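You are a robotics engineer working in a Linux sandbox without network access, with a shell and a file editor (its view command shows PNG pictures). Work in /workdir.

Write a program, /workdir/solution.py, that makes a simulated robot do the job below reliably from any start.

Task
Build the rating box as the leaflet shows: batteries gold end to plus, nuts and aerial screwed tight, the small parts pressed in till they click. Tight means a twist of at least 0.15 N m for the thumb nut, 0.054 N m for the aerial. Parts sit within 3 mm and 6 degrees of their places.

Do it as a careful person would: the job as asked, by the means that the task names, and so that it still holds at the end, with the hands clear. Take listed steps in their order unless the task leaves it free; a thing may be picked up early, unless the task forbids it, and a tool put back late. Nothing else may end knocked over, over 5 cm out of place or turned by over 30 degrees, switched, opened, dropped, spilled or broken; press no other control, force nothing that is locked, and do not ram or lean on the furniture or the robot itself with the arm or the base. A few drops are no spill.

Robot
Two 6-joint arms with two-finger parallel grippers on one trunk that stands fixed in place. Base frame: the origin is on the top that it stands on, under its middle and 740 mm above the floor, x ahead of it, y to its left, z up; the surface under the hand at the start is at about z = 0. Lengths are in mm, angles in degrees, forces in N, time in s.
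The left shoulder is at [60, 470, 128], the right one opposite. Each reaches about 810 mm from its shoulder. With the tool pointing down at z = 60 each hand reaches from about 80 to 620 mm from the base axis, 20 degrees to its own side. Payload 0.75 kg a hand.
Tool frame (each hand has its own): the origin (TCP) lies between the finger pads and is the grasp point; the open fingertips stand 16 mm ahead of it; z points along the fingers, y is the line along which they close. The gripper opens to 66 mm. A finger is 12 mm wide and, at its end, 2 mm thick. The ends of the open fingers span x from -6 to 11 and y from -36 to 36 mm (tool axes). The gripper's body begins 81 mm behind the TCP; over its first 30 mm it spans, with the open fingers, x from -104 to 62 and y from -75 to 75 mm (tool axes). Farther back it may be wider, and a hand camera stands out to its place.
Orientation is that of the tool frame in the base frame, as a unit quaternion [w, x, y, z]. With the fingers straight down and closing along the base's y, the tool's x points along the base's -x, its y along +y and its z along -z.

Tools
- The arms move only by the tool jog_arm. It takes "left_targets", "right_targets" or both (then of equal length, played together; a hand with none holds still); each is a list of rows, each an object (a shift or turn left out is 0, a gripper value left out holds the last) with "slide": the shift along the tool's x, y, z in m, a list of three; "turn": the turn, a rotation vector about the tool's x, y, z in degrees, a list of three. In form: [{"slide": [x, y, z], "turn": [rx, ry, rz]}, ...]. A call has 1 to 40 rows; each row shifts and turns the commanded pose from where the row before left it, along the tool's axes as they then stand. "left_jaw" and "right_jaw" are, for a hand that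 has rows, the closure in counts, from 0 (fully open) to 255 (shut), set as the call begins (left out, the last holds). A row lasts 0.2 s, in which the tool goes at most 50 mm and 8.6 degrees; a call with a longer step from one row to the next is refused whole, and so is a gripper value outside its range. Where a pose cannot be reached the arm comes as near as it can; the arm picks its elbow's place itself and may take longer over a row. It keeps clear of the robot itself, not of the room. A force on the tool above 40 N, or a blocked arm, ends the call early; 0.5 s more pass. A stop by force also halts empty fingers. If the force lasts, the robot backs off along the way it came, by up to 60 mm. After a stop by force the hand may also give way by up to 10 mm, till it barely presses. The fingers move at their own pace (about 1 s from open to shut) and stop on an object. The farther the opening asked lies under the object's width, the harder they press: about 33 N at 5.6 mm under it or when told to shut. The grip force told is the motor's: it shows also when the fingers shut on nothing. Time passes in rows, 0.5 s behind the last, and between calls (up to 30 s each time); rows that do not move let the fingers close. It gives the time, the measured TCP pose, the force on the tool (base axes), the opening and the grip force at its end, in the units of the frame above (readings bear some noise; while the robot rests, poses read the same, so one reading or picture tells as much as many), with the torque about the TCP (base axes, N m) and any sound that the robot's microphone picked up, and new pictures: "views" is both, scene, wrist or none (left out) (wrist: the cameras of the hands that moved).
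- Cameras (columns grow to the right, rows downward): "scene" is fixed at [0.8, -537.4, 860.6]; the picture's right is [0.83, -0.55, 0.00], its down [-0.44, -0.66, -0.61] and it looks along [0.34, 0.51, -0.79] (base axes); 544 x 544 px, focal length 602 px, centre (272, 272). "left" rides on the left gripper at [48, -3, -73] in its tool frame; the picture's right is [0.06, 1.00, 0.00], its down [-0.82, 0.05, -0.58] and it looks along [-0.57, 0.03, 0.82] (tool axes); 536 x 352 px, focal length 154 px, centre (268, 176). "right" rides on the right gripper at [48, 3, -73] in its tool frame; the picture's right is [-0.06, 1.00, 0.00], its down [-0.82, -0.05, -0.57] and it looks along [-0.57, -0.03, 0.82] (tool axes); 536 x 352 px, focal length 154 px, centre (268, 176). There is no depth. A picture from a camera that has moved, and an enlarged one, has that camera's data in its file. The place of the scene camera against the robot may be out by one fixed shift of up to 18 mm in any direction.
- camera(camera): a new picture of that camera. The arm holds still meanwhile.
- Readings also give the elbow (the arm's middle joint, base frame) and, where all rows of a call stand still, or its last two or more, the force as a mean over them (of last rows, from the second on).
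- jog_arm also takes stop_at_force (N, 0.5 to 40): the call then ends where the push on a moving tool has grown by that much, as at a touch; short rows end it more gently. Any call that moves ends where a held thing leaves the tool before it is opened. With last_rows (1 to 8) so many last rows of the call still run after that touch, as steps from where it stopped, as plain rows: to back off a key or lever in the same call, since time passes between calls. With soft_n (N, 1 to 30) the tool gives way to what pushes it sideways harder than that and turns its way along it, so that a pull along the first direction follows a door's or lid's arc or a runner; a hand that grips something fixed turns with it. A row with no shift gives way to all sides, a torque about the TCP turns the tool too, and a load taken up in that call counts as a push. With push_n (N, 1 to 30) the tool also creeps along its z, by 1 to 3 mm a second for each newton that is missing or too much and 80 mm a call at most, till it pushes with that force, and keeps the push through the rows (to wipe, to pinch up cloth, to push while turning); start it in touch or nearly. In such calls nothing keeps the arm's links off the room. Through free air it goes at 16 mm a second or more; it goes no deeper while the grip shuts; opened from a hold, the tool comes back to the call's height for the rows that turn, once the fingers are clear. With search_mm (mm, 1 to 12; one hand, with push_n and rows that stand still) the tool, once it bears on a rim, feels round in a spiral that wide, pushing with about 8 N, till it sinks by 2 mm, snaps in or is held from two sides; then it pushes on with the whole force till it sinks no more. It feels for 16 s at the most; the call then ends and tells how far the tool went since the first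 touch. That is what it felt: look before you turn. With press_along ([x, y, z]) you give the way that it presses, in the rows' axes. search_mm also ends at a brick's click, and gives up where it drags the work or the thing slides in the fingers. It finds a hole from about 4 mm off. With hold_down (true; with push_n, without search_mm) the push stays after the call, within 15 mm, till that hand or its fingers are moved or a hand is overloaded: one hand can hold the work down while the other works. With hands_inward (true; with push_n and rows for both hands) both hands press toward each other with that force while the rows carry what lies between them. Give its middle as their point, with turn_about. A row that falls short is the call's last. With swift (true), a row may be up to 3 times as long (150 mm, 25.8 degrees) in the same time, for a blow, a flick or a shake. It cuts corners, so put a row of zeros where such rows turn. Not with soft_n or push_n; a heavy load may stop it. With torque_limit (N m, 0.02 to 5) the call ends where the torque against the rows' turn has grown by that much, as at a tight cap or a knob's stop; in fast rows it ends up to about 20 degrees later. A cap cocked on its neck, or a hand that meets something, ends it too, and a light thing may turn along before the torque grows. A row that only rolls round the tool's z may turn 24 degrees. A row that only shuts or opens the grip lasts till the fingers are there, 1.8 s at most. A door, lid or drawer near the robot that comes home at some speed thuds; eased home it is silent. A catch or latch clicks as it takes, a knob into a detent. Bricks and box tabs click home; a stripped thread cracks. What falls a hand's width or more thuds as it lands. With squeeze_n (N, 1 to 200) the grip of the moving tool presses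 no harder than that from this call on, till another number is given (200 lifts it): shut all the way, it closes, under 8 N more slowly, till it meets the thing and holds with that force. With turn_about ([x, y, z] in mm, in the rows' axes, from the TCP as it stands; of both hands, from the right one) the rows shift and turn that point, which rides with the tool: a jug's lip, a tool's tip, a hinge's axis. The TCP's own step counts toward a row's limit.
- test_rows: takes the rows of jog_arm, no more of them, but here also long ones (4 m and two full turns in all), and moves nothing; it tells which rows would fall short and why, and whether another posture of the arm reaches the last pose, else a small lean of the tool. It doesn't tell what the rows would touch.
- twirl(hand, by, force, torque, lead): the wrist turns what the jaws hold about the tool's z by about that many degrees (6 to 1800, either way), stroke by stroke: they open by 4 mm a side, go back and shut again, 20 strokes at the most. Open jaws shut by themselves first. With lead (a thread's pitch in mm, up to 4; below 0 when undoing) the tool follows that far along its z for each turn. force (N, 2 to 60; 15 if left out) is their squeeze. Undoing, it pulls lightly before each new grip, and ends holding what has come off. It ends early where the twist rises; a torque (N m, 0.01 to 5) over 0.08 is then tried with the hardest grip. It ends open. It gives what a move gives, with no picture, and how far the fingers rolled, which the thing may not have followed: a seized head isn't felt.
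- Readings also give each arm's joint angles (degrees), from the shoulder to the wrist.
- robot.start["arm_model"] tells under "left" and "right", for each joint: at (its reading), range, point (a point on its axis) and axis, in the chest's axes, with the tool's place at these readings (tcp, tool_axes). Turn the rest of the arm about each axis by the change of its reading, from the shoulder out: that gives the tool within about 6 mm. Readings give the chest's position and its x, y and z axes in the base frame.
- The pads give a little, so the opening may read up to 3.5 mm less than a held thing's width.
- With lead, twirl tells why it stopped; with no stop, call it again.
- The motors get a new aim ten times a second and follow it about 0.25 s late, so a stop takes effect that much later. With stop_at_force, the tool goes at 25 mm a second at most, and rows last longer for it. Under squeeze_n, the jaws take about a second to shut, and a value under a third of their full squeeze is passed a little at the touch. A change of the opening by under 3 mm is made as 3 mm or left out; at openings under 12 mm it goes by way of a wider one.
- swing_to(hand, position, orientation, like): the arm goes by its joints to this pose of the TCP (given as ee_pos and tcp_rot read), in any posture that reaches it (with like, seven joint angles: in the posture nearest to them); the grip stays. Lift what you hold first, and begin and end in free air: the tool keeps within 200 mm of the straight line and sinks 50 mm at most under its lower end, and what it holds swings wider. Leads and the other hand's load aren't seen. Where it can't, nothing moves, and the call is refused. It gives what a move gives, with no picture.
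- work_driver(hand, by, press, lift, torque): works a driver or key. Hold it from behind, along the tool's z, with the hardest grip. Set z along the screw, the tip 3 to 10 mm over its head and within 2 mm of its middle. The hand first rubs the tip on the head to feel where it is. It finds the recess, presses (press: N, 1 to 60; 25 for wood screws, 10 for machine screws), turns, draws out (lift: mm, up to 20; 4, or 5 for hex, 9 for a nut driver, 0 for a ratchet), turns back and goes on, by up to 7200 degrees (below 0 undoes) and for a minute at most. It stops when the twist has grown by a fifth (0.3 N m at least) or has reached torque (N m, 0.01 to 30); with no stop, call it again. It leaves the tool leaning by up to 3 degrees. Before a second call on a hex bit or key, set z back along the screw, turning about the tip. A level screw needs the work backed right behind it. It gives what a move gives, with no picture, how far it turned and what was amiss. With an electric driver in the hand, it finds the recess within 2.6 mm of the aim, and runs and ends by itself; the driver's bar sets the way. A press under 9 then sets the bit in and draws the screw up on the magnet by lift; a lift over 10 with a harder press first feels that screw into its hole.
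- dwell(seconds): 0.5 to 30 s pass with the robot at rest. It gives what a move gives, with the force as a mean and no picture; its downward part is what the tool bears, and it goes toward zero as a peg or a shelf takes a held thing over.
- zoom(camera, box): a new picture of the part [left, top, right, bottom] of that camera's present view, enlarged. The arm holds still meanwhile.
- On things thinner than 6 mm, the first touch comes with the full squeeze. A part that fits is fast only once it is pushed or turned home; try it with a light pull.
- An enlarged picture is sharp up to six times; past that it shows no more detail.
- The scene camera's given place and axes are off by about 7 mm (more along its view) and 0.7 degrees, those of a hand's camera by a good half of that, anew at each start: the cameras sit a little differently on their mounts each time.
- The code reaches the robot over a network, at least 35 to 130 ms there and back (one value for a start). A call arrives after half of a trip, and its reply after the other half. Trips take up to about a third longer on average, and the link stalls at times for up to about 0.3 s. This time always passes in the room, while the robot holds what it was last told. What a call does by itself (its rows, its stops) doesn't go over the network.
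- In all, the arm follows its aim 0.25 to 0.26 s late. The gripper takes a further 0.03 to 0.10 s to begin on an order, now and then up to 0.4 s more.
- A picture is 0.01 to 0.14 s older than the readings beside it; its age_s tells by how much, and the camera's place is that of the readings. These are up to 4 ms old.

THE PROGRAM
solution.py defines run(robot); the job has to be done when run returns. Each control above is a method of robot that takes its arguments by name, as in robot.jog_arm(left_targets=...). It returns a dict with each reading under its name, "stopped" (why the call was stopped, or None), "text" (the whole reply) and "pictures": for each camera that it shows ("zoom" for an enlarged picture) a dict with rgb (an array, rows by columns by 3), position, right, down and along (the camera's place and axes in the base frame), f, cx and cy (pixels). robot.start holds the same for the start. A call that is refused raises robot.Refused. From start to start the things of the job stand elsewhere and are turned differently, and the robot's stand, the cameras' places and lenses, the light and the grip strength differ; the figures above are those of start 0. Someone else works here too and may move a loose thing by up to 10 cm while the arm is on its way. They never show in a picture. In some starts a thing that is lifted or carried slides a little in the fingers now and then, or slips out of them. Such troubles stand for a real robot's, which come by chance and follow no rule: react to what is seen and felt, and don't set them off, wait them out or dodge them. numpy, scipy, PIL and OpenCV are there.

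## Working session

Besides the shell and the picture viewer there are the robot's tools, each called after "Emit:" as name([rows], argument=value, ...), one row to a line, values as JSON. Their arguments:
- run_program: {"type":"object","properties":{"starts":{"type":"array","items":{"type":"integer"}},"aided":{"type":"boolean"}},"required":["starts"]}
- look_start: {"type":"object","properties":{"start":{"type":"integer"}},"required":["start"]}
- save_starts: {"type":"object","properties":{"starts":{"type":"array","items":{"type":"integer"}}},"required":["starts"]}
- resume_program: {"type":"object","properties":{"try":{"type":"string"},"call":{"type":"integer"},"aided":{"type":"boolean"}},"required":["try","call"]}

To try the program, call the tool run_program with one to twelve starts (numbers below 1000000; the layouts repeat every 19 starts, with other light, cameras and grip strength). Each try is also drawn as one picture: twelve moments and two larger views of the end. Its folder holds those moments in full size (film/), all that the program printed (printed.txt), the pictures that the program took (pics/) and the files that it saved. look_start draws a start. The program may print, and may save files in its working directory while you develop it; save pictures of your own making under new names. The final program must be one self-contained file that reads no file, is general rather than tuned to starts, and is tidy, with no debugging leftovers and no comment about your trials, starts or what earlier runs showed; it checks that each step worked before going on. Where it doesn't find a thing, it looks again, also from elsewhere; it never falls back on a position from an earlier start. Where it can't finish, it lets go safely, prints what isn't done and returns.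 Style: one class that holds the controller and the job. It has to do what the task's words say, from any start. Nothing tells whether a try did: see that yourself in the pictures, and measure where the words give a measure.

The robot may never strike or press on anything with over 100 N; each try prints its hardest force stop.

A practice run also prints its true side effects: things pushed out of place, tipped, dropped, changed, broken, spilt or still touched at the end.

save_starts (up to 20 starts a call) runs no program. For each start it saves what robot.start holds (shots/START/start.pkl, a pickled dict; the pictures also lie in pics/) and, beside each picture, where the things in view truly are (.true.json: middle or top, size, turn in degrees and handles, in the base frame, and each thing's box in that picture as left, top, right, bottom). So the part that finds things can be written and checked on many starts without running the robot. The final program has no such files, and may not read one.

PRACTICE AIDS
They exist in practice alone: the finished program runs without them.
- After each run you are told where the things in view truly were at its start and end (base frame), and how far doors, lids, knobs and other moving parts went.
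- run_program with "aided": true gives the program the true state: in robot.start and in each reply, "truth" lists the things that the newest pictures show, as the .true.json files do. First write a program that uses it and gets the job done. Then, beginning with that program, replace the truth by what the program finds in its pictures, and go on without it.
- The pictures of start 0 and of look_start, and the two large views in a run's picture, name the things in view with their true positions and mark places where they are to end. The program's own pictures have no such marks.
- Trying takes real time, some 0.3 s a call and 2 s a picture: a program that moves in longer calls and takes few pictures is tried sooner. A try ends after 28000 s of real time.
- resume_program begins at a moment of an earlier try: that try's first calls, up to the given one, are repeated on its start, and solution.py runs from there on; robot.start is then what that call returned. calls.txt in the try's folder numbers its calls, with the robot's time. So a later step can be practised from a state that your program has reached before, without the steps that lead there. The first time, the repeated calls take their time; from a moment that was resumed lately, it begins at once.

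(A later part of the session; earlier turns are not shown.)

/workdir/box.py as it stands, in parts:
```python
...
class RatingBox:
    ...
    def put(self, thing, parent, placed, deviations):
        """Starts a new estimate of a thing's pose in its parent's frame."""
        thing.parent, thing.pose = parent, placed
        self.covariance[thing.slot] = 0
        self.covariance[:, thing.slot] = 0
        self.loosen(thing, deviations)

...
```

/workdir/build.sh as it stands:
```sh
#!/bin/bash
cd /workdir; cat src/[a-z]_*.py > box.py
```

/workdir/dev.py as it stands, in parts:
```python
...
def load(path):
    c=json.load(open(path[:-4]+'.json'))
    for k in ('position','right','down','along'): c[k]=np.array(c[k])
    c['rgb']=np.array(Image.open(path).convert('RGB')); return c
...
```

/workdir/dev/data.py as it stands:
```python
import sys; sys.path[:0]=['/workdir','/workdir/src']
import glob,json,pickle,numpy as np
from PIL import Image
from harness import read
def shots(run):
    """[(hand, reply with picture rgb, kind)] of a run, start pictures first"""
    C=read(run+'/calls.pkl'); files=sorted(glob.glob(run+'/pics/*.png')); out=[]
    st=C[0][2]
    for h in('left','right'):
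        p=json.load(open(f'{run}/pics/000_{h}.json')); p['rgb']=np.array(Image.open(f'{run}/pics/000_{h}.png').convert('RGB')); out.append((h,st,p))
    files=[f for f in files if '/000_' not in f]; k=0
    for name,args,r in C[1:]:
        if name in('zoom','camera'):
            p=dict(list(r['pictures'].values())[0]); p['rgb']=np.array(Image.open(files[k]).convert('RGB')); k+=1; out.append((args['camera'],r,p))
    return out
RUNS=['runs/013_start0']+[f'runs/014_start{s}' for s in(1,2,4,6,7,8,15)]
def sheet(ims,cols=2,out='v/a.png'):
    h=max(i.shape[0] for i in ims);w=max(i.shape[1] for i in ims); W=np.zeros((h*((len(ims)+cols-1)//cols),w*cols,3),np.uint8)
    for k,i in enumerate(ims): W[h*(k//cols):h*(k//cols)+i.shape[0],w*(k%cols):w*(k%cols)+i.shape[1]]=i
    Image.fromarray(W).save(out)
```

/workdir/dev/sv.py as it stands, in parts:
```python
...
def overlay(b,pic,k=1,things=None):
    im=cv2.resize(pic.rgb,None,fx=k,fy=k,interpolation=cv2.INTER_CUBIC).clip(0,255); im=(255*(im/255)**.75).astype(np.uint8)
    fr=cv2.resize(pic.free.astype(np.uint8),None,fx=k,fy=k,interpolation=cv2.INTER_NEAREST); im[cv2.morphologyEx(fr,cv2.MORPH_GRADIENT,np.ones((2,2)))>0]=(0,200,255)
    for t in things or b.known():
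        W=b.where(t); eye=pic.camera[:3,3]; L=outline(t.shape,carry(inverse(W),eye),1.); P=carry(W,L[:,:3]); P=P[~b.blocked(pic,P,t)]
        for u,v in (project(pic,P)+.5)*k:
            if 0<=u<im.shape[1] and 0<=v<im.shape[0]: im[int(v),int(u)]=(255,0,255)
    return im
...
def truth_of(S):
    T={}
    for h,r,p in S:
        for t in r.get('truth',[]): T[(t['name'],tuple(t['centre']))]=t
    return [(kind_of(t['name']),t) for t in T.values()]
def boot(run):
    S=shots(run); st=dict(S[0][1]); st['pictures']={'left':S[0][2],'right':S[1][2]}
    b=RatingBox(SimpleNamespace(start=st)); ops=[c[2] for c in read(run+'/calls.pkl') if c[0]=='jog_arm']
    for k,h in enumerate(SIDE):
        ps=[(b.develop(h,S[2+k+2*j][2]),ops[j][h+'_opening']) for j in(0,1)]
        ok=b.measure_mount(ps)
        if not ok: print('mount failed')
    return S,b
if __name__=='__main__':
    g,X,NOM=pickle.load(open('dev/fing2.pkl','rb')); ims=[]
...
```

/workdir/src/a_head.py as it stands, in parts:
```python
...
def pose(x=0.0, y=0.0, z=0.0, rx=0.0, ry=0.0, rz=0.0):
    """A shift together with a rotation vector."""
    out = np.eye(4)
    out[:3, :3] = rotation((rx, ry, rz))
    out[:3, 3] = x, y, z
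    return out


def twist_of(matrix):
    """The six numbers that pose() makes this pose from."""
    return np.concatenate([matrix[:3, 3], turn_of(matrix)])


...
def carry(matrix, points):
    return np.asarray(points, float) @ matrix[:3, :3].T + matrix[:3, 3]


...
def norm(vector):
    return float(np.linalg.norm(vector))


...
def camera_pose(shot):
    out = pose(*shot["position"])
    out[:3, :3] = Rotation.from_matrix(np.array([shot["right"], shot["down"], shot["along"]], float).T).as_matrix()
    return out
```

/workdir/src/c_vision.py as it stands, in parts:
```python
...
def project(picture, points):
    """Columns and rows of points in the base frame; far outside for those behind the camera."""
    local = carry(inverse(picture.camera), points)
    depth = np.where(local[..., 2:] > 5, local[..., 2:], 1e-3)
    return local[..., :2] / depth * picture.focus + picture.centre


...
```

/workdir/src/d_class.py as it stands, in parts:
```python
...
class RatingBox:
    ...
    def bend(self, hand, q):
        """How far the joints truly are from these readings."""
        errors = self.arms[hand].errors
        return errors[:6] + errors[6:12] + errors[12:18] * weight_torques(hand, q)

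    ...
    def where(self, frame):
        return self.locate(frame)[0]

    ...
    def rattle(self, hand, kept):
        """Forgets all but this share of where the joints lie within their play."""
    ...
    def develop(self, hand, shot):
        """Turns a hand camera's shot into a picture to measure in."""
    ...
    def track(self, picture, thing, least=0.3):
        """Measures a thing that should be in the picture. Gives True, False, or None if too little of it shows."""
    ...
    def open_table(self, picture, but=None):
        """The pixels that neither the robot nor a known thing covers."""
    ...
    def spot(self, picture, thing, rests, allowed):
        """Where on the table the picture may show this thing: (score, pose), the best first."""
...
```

View /workdir/start0/pics/000_scene.png

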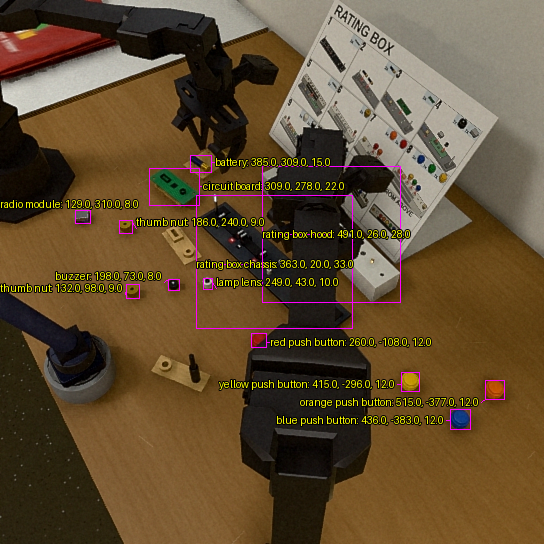

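View /workdir/v/a.png

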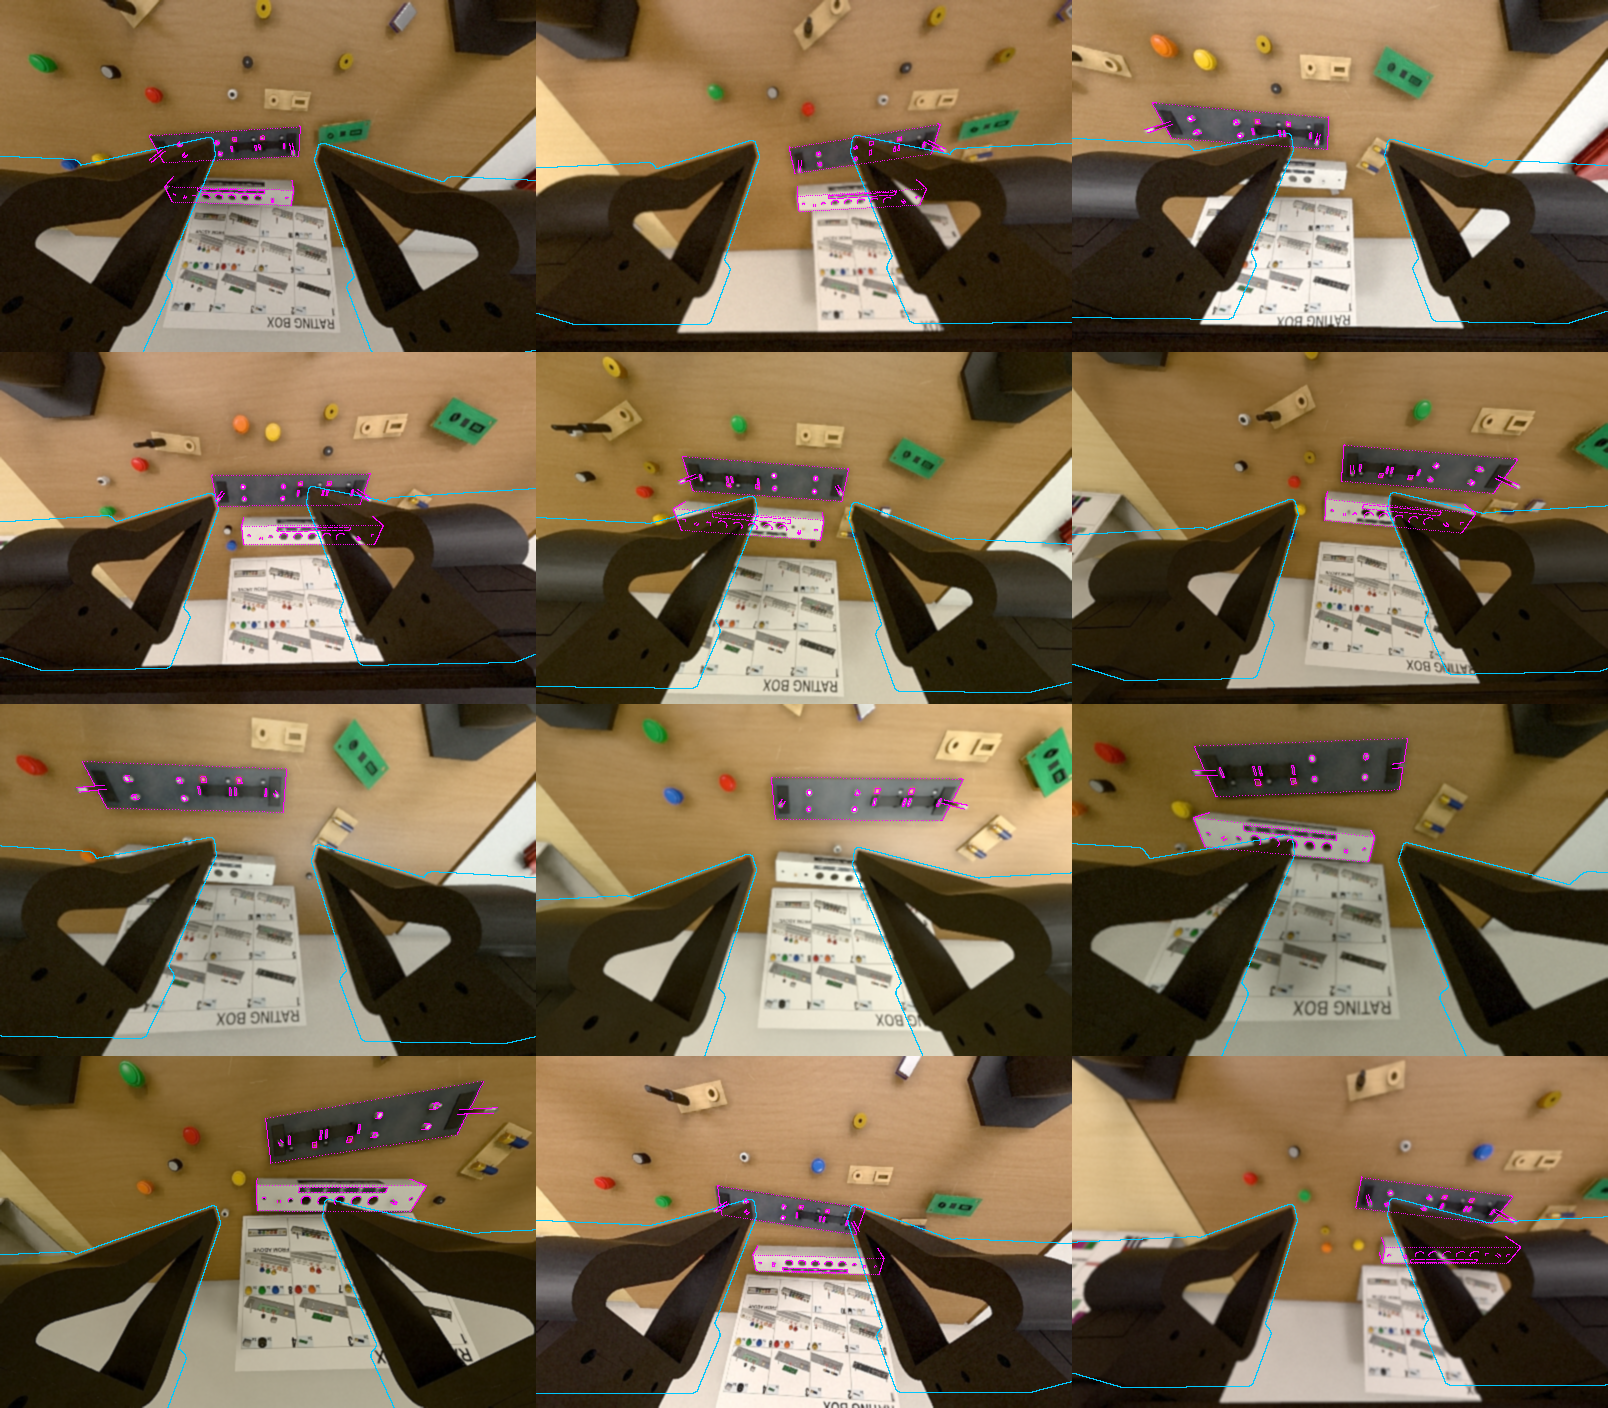

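```bash
cd /workdir; cat > dev/sv2.py <<'E'
from sv import *
import sys
ORDER=[9,16,8,15,7,14,6,13,11,18,12,19]
def big(S,b,T,verbose=True):
    pics={}
    for j in ORDER:
        h=S[j][0]; pic=b.develop(h,S[j][2]); pic.q=b.arms[h].q; pics[j]=pic; line=f'  {j}'
        for th in (b.chassis,b.hood):
            if th.pose is None:
                f=b.spot(pic,th,[pose()],b.open_table(pic))
                line+=f' {th.kind} '+str([(round(float(s),2),*np.round(twist_of(p)[[0,1,5]]).astype(int).tolist()) for s,p in f[:2]])
                if f and f[0][0]>.75: b.put(th,None,f[0][1],(30,30,.2,.05,.05,5))
            if th.pose is not None: line+=f' {th.kind[0]}:{b.track(pic,th)}'
        if verbose: print(line,b.bend(h,b.arms[h].q)[3:])
    for th in (b.chassis,b.hood):
        tt=[t for k,t in T if k==th.kind][0]
        print('  ',th.kind,None if th.pose is None else twist_of(th.pose)[[0,1,5]]-(*tt['centre'][:2],tt['yaw']),np.sqrt(np.diag(b.covariance)[th.slot][[0,1,5]]))
    return pics
if __name__=='__main__':
    ims=[]
    for i,run in enumerate(RUNS):
        t=time.time(); S,b=boot(run); T=truth_of(S); print(run[9:])
        pics=big(S,b,T,i in(0,5))
        if i==5: sheet([overlay(b,pics[j]) for j in ORDER],3)
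E
./build.sh; python dev/sv2.py
```

```text
start0
  9 chassis [(0.89, 360, 37, -83), (0.71, 362, 40, 96)] c:True hood [] [-0.12 -2.77  0.12]
  16 c:True hood [] [ 1.22 -1.4   0.28]
  8 c:True hood [(0.84, 502, 25, -89), (0.59, 605, 120, 91)] h:True [-0.27 -2.63  0.24]
  15 c:True h:True [ 1.55 -1.26 -0.13]
  7 c:True h:True [-0.16 -2.63  0.48]
  14 c:True h:True [ 1.8  -1.27 -0.21]
  6 c:True h:None [-0.11 -2.43  0.54]
  13 c:None h:None [ 1.78 -1.33 -0.31]
  11 c:None h:None [-0.13 -2.42  0.55]
  18 c:None h:None [ 1.73 -1.32 -0.31]
  12 c:None h:None [-0.14 -2.41  0.55]
  19 c:None h:None [ 1.7  -1.32 -0.31]
   chassis [7.22 0.55 0.17] [3.23 3.4  0.39]
   hood [ 7.54  0.05 -0.4 ] [3.24 3.84 0.4 ]
start1
   chassis [3.01 2.77 0.06] [3.24 3.29 0.4 ]
   hood [ 3.56  3.25 -0.23] [3.27 3.61 0.41]
start2
   chassis [  5.68 -11.03  -1.02] [3.33 3.34 0.46]
   hood [  2.23 -14.21  -0.67] [3.38 3.63 0.5 ]
start4
   chassis [ 3.08 -2.9   0.17] [3.45 3.28 0.45]
   hood [ 4.15 -1.54  0.1 ] [3.59 3.88 0.52]
start6
   chassis [ 5.55 -1.07  0.27] [3.21 3.12 0.37]
   hood [ 6.24 -0.33 -0.23] [3.21 3.33 0.37]
start7
  9 chassis [(0.88, 371, 104, -96), (0.8, 371, 103, 85)] c:True hood [] [ 3.67 -2.17  0.32]
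  16 c:False hood [] [-0. -0. -0.]
  8 c:True hood [(0.94, 474, 144, 91), (0.69, 474, 144, -89)] h:True [ 4.92 -1.59 -0.65]
  15 c:True h:True [-0.46  1.19 -3.42]
  7 c:True h:True [ 5.09 -1.51 -1.51]
  14 c:None h:None [-0.55  1.44 -2.71]
  6 c:True h:None [ 5.09 -1.4  -1.44]
  13 c:None h:None [-0.55  1.45 -2.63]
  11 c:None h:None [ 5.03 -1.4  -1.43]
  18 c:None h:None [-0.54  1.43 -2.62]
  12 c:None h:None [ 5.   -1.41 -1.43]
  19 c:None h:None [-0.54  1.42 -2.61]
   chassis [-2.95 -8.62 -1.01] [3.31 3.42 0.43]
   hood [ -1.81 -10.09  -1.31] [3.29 3.93 0.44]
start8
   chassis [6.57 5.76 0.72] [3.4  3.36 0.43]
   hood [6.35 5.38 0.14] [3.37 3.77 0.44]
start15
   chassis [ 5.28 -2.63  0.02] [3.36 3.4  0.46]
   hood [ 4.71 -3.86 -0.14] [3.31 3.79 0.47]
```

View /workdir/v/a.png

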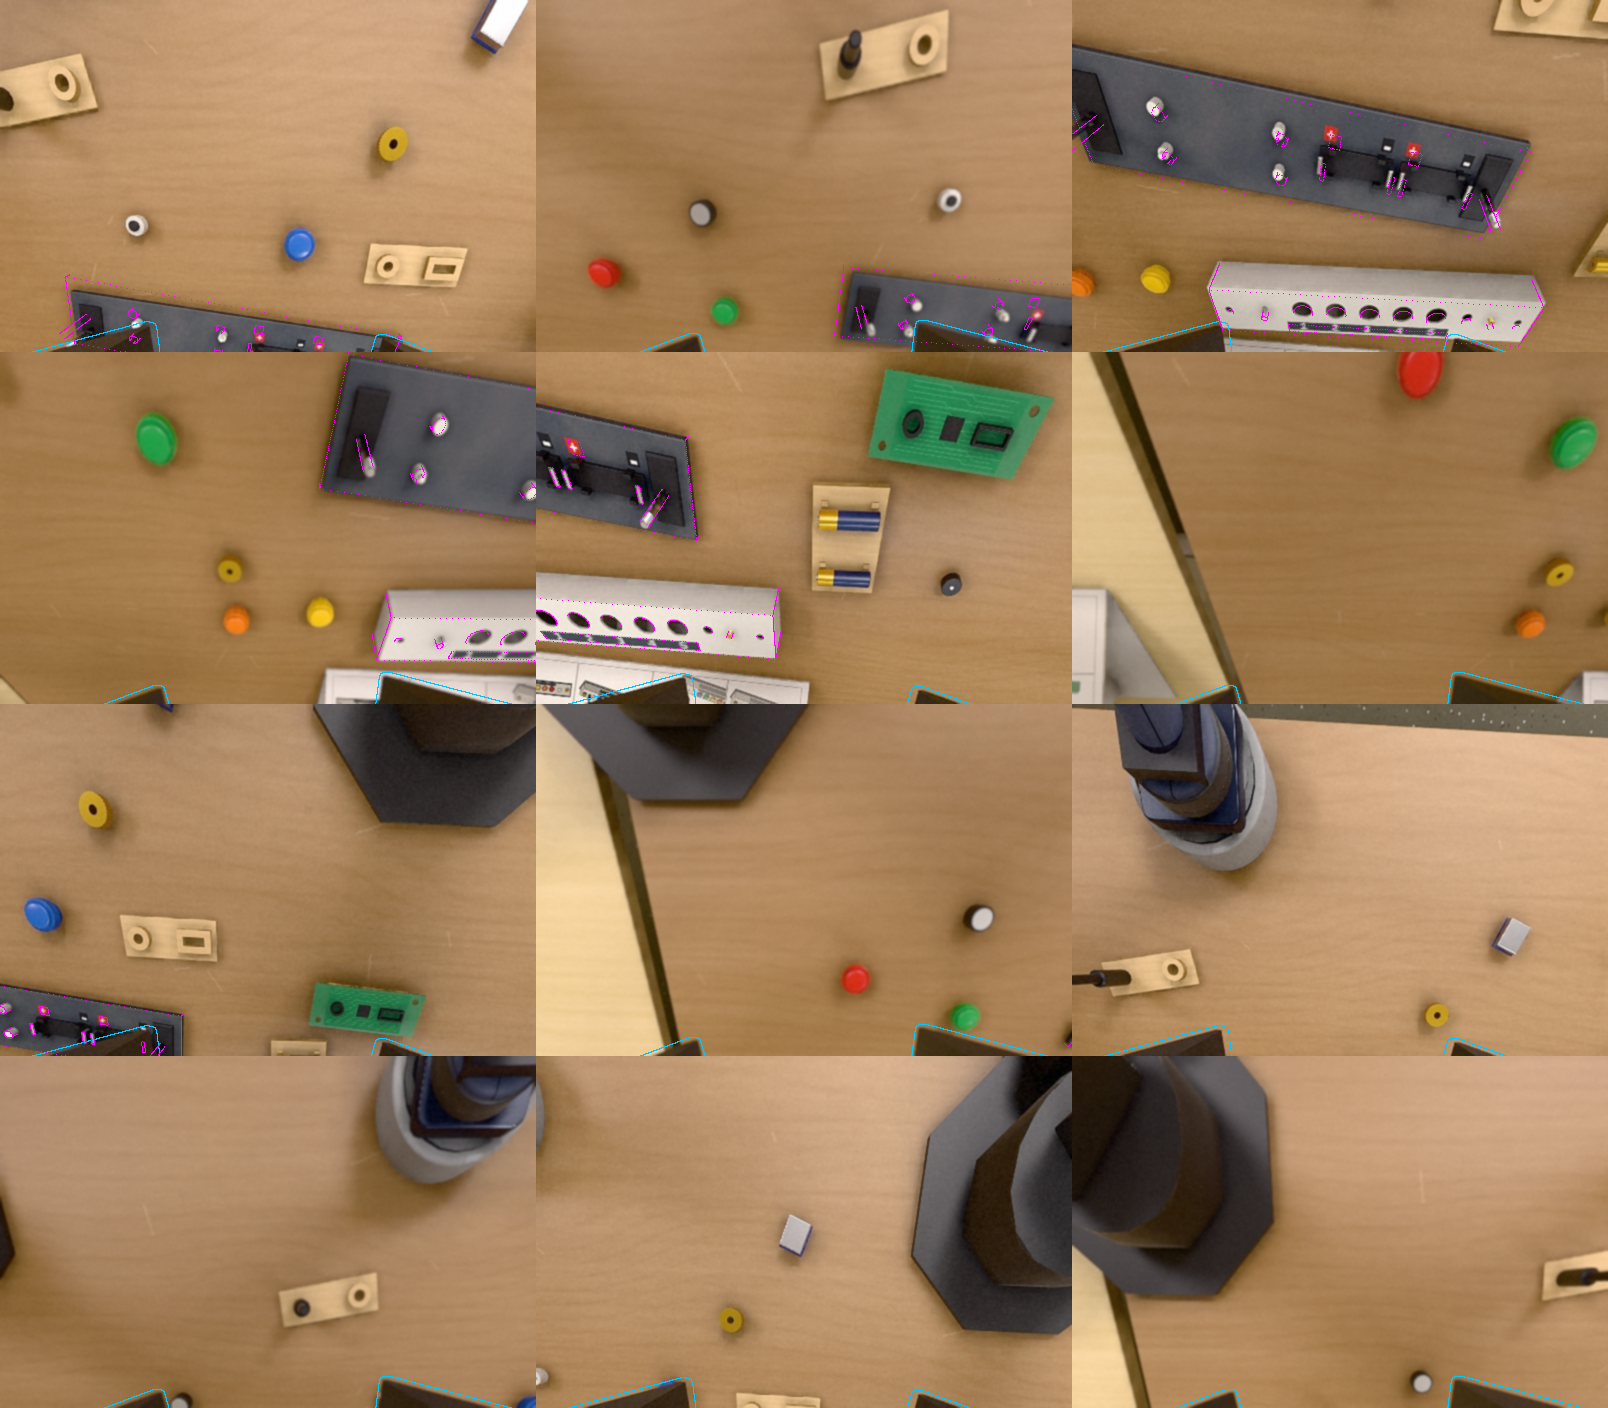

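```bash
cd /workdir; cat > dev/sv3.py <<'E'
from sv2 import *
def all_truth(run):
    s=int(run.split('start')[1]); T={}
    for f in glob.glob(f'shots/{s}/**/*.true.json',recursive=True):
        d=json.load(open(f)); d=d if isinstance(d,list) else d.get('things',d)
        for t in d: T[(t['name'],tuple(np.round(t['centre'])))]=t
    return list(T.values())
def one(run):
    S,b=boot(run); T=truth_of(S); pics=big(S,b,T,False); out=[]
    for j,pic in pics.items():
        arm=b.arms[pic.hand]; arm.q=pic.q; b.rattle(pic.hand,0); pic.camera=b.where(arm.camera)
        allowed=b.open_table(pic)
        for kind in sorted(set(PARTS)):
            th=[t for t in b.things if t.kind==kind][0]; t0=time.time()
            for s,p in b.spot(pic,th,[LAID_OUT.get(kind,pose())],allowed):
                d=[(norm(np.array(t['centre'][:2])-p[:2,3]),k) for k,t in T]
                out.append((run[9:],j,kind,s,p[0,3],p[1,3],*min(d),time.time()-t0))
    return out
if __name__=='__main__':
    from multiprocessing import Pool
    t=time.time(); R=sum(Pool(2).map(one,RUNS),[]); print(time.time()-t)
    pickle.dump(R,open('dev/sv3.pkl','wb'))
    for kind in sorted(set(PARTS)):
        good=[r for r in R if r[2]==kind and r[7]==kind and r[6]<25]; bad=[r for r in R if r[2]==kind and not(r[7]==kind and r[6]<25)]
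        print(kind,len(good),np.percentile([r[3] for r in good] or [0],[0,25,50,100]),'err',np.percentile([r[6] for r in good] or [0],[50,100]),'| bad',len(bad),[(round(float(r[3]),2),r[7] if r[6]<25 else '-',r[0][5:],r[1]) for r in sorted(bad,key=lambda r:-r[3])[:4]])
E
OMP_NUM_THREADS=1 python dev/sv3.py | grep -v "^   "
```

```text
38.22199487686157
aerial 7 [0.64 0.75 0.81 0.93] err [ 7.72 23.65] | bad 142 [(0.94, '-', '7', 18), (0.9, '-', '7', 11), (0.89, '-', '2', 19), (0.86, '-', '8', 19)]
battery 56 [0.59 0.68 0.76 0.9 ] err [ 6.97 20.02] | bad 16 [(0.63, 'blue', '15', 11), (0.62, 'blue', '4', 18), (0.62, 'blue', '15', 11), (0.62, 'blue', '8', 19)]
blue 27 [0.74 0.88 0.89 0.94] err [ 5.43 19.4 ] | bad 39 [(0.66, 'battery', '15', 9), (0.65, 'battery', '15', 6), (0.64, 'battery', '1', 8), (0.63, 'battery', '2', 8)]
board 67 [0.62 0.74 0.84 0.95] err [ 6.7  24.57] | bad 26 [(0.78, '-', '8', 9), (0.67, '-', '2', 12), (0.65, '-', '4', 6), (0.65, '-', '1', 9)]
buzzer 21 [0.85 0.93 0.95 0.97] err [ 6.43 14.53] | bad 164 [(0.77, '-', '15', 7), (0.76, 'knob', '0', 19), (0.74, '-', '0', 7), (0.73, '-', '0', 7)]
green 23 [0.7  0.87 0.9  0.94] err [ 7.22 13.45] | bad 103 [(0.65, 'board', '0', 8), (0.65, '-', '0', 6), (0.64, '-', '1', 11), (0.64, 'board', '2', 12)]
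knob 19 [0.8  0.86 0.89 0.96] err [ 6.23 13.56] | bad 71 [(0.7, '-', '7', 7), (0.68, 'radio', '7', 11), (0.67, 'radio', '2', 6), (0.66, '-', '4', 8)]
lens 22 [0.76 0.88 0.9  0.97] err [ 6.09 10.73] | bad 57 [(0.72, '-', '0', 7), (0.72, '-', '0', 7), (0.7, '-', '15', 8), (0.69, '-', '8', 8)]
nut 41 [0.67 0.91 0.92 0.96] err [ 5.79 11.68] | bad 106 [(0.82, 'yellow', '6', 15), (0.81, '-', '6', 14), (0.77, 'yellow', '2', 16), (0.76, 'yellow', '6', 13)]
orange 29 [0.71 0.89 0.9  0.97] err [ 6.22 18.73] | bad 0 []
radio 63 [0.57 0.69 0.75 0.85] err [ 6.12 14.01] | bad 234 [(0.7, 'battery', '2', 8), (0.69, 'battery', '15', 9), (0.69, 'battery', '0', 6), (0.68, 'battery', '1', 7)]
red 28 [0.6  0.88 0.9  0.93] err [ 6.64 15.47] | bad 1 [(0.56, '-', '6', 15)]
yellow 23 [0.74 0.87 0.93 0.97] err [ 6.06 16.57] | bad 38 [(0.73, 'nut', '0', 11), (0.71, 'nut', '6', 11), (0.71, 'nut', '2', 13), (0.71, 'nut', '7', 6)]
```

```bash
cd /workdir; cat > dev/lf.py <<'E'
from sv import *
from scipy.optimize import least_squares
p=json.load(open('start0/pics/000_scene.json')); pic=SimpleNamespace(camera=camera_pose(p),focus=p['f'],centre=np.array([p['cx'],p['cy']]))
uv=np.array([(498,119),(397,262),(270,143)],float)
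def res(x):
    W=pose(x[0],x[1],0,rz=x[2])@pose(ry=-x[3]); P=carry(W,[(x[4],-x[5]/2,0),(0,-x[5]/2,0),(0,x[5]/2,0),(x[4]*.85,x[5]/2,0)])
    q=project(pic,P); a,b=np.array([270,143.]),np.array([333,0.]); n=np.array([b[1]-a[1],a[0]-b[0]]);n/=norm(n)
    return np.r_[(q[:3]-uv).ravel(),(q[3]-a)@n]
r=least_squares(res,[560,20,0,62,260,330]); print(r.x,r.fun)
import os
print(os.listdir('shots/0'),os.listdir('shots/0/pics'))
for s in range(19):
    T={}
    for f in glob.glob(f'shots/{s}/**/*.true.json',recursive=True):
        d=json.load(open(f)); d=d if isinstance(d,list) else d['things']
        for t in d: T[(t['name'],tuple(t['centre']))]=t
    g=lambda n:[(*map(int,t['centre'][:2]),int(t['yaw'])) for t in T.values() if n in t['name']][:1]
    print(s,len(T),'ch',g('chassis'),'hood',g('hood'),'board',g('board'),'bat',g('battery'),'lens',g('lens'),[t['tilt'] for t in T.values() if 'lens' in t['name']],'aer',g('aerial'))
E
python dev/lf.py
```

```text
[562.25 107.65   1.83  59.79 298.6  410.28] [-1.39 -0.91  1.35  1.35 -1.23 -1.02 -1.52]
['start.pkl', 'pics'] ['000_scene.png', '000_left.json', '000_left.png', '000_scene.json', '000_scene.true.json', '000_right.true.json', '000_right.png', '000_left.true.json', '000_right.json']
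0 16 ch [(363, 20, -83)] hood [(491, 26, -88)] board [(309, 278, -78)] bat [(385, 309, -77)] lens [(249, 43, -14)] [180] aer []
1 16 ch [(321, -67, -92)] hood [(423, -17, -92)] board [(206, 241, -110)] bat [(361, 235, -116)] lens [(276, -475, 166)] [180] aer []
2 16 ch [(296, 46, 90)] hood [(393, 8, 89)] board [(232, 347, -108)] bat [(373, 258, -94)] lens [(226, -312, 95)] [180] aer []
3 16 ch [(315, 88, -88)] hood [(408, -7, -92)] board [(178, 341, -75)] bat [(430, 322, -77)] lens [(149, 61, 150)] [180] aer []
4 16 ch [(241, -2, -88)] hood [(397, -5, -93)] board [(174, 294, -122)] bat [(286, 302, -114)] lens [(342, -34, 6)] [180] aer []
5 16 ch [(340, -39, -90)] hood [(440, -80, -90)] board [(148, 224, -124)] bat [(349, 230, -94)] lens [(156, -61, -112)] [180] aer []
6 16 ch [(211, 63, 96)] hood [(331, 32, -92)] board [(33, 296, -67)] bat [(242, 342, -107)] lens [(372, -216, -147)] [180] aer []
7 16 ch [(346, 82, -96)] hood [(479, 155, 92)] board [(307, 442, -93)] bat [(369, 382, -87)] lens [(230, -8, 21)] [180] aer []
8 16 ch [(327, -10, -89)] hood [(447, -172, -77)] board [(170, 259, -69)] bat [(356, 240, -89)] lens [(86, -139, 64)] [180] aer []
9 16 ch [(315, -30, -90)] hood [(422, 10, -81)] board [(248, 297, -91)] bat [(318, 273, -107)] lens [(218, -84, -2)] [180] aer []
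10 16 ch [(360, -35, -95)] hood [(511, -85, -89)] board [(228, 239, -108)] bat [(389, 202, -59)] lens [(381, -384, -159)] [180] aer []
11 16 ch [(311, -77, -92)] hood [(440, -80, -90)] board [(135, 97, -105)] bat [(350, 158, -100)] lens [(119, -230, 79)] [180] aer []
12 16 ch [(354, 19, -94)] hood [(459, 56, -89)] board [(182, 265, -107)] bat [(372, 340, -104)] lens [(246, -2, 5)] [180] aer []
13 16 ch [(273, 67, -91)] hood [(414, -116, 98)] board [(192, 282, -94)] bat [(364, 313, -84)] lens [(351, -50, 2)] [180] aer []
14 16 ch [(362, 137, -88)] hood [(485, 165, 89)] board [(207, 428, -95)] bat [(426, 419, -119)] lens [(273, -51, 105)] [180] aer []
15 16 ch [(340, -32, 92)] hood [(440, 70, -90)] board [(247, 323, -69)] bat [(326, 287, -95)] lens [(217, 113, 177)] [180] aer []
16 16 ch [(265, 20, -90)] hood [(379, -244, 91)] board [(167, 269, -61)] bat [(399, 282, -68)] lens [(146, -9, -58)] [180] aer []
17 16 ch [(359, 139, -101)] hood [(480, 79, -90)] board [(275, 411, -77)] bat [(391, 404, -83)] lens [(247, 86, -68)] [180] aer [(333, -141, 177)]
18 16 ch [(361, -28, 97)] hood [(481, 40, -91)] board [(174, 254, -88)] bat [(461, 303, -67)] lens [(368, -466, 179)] [180] aer []
```

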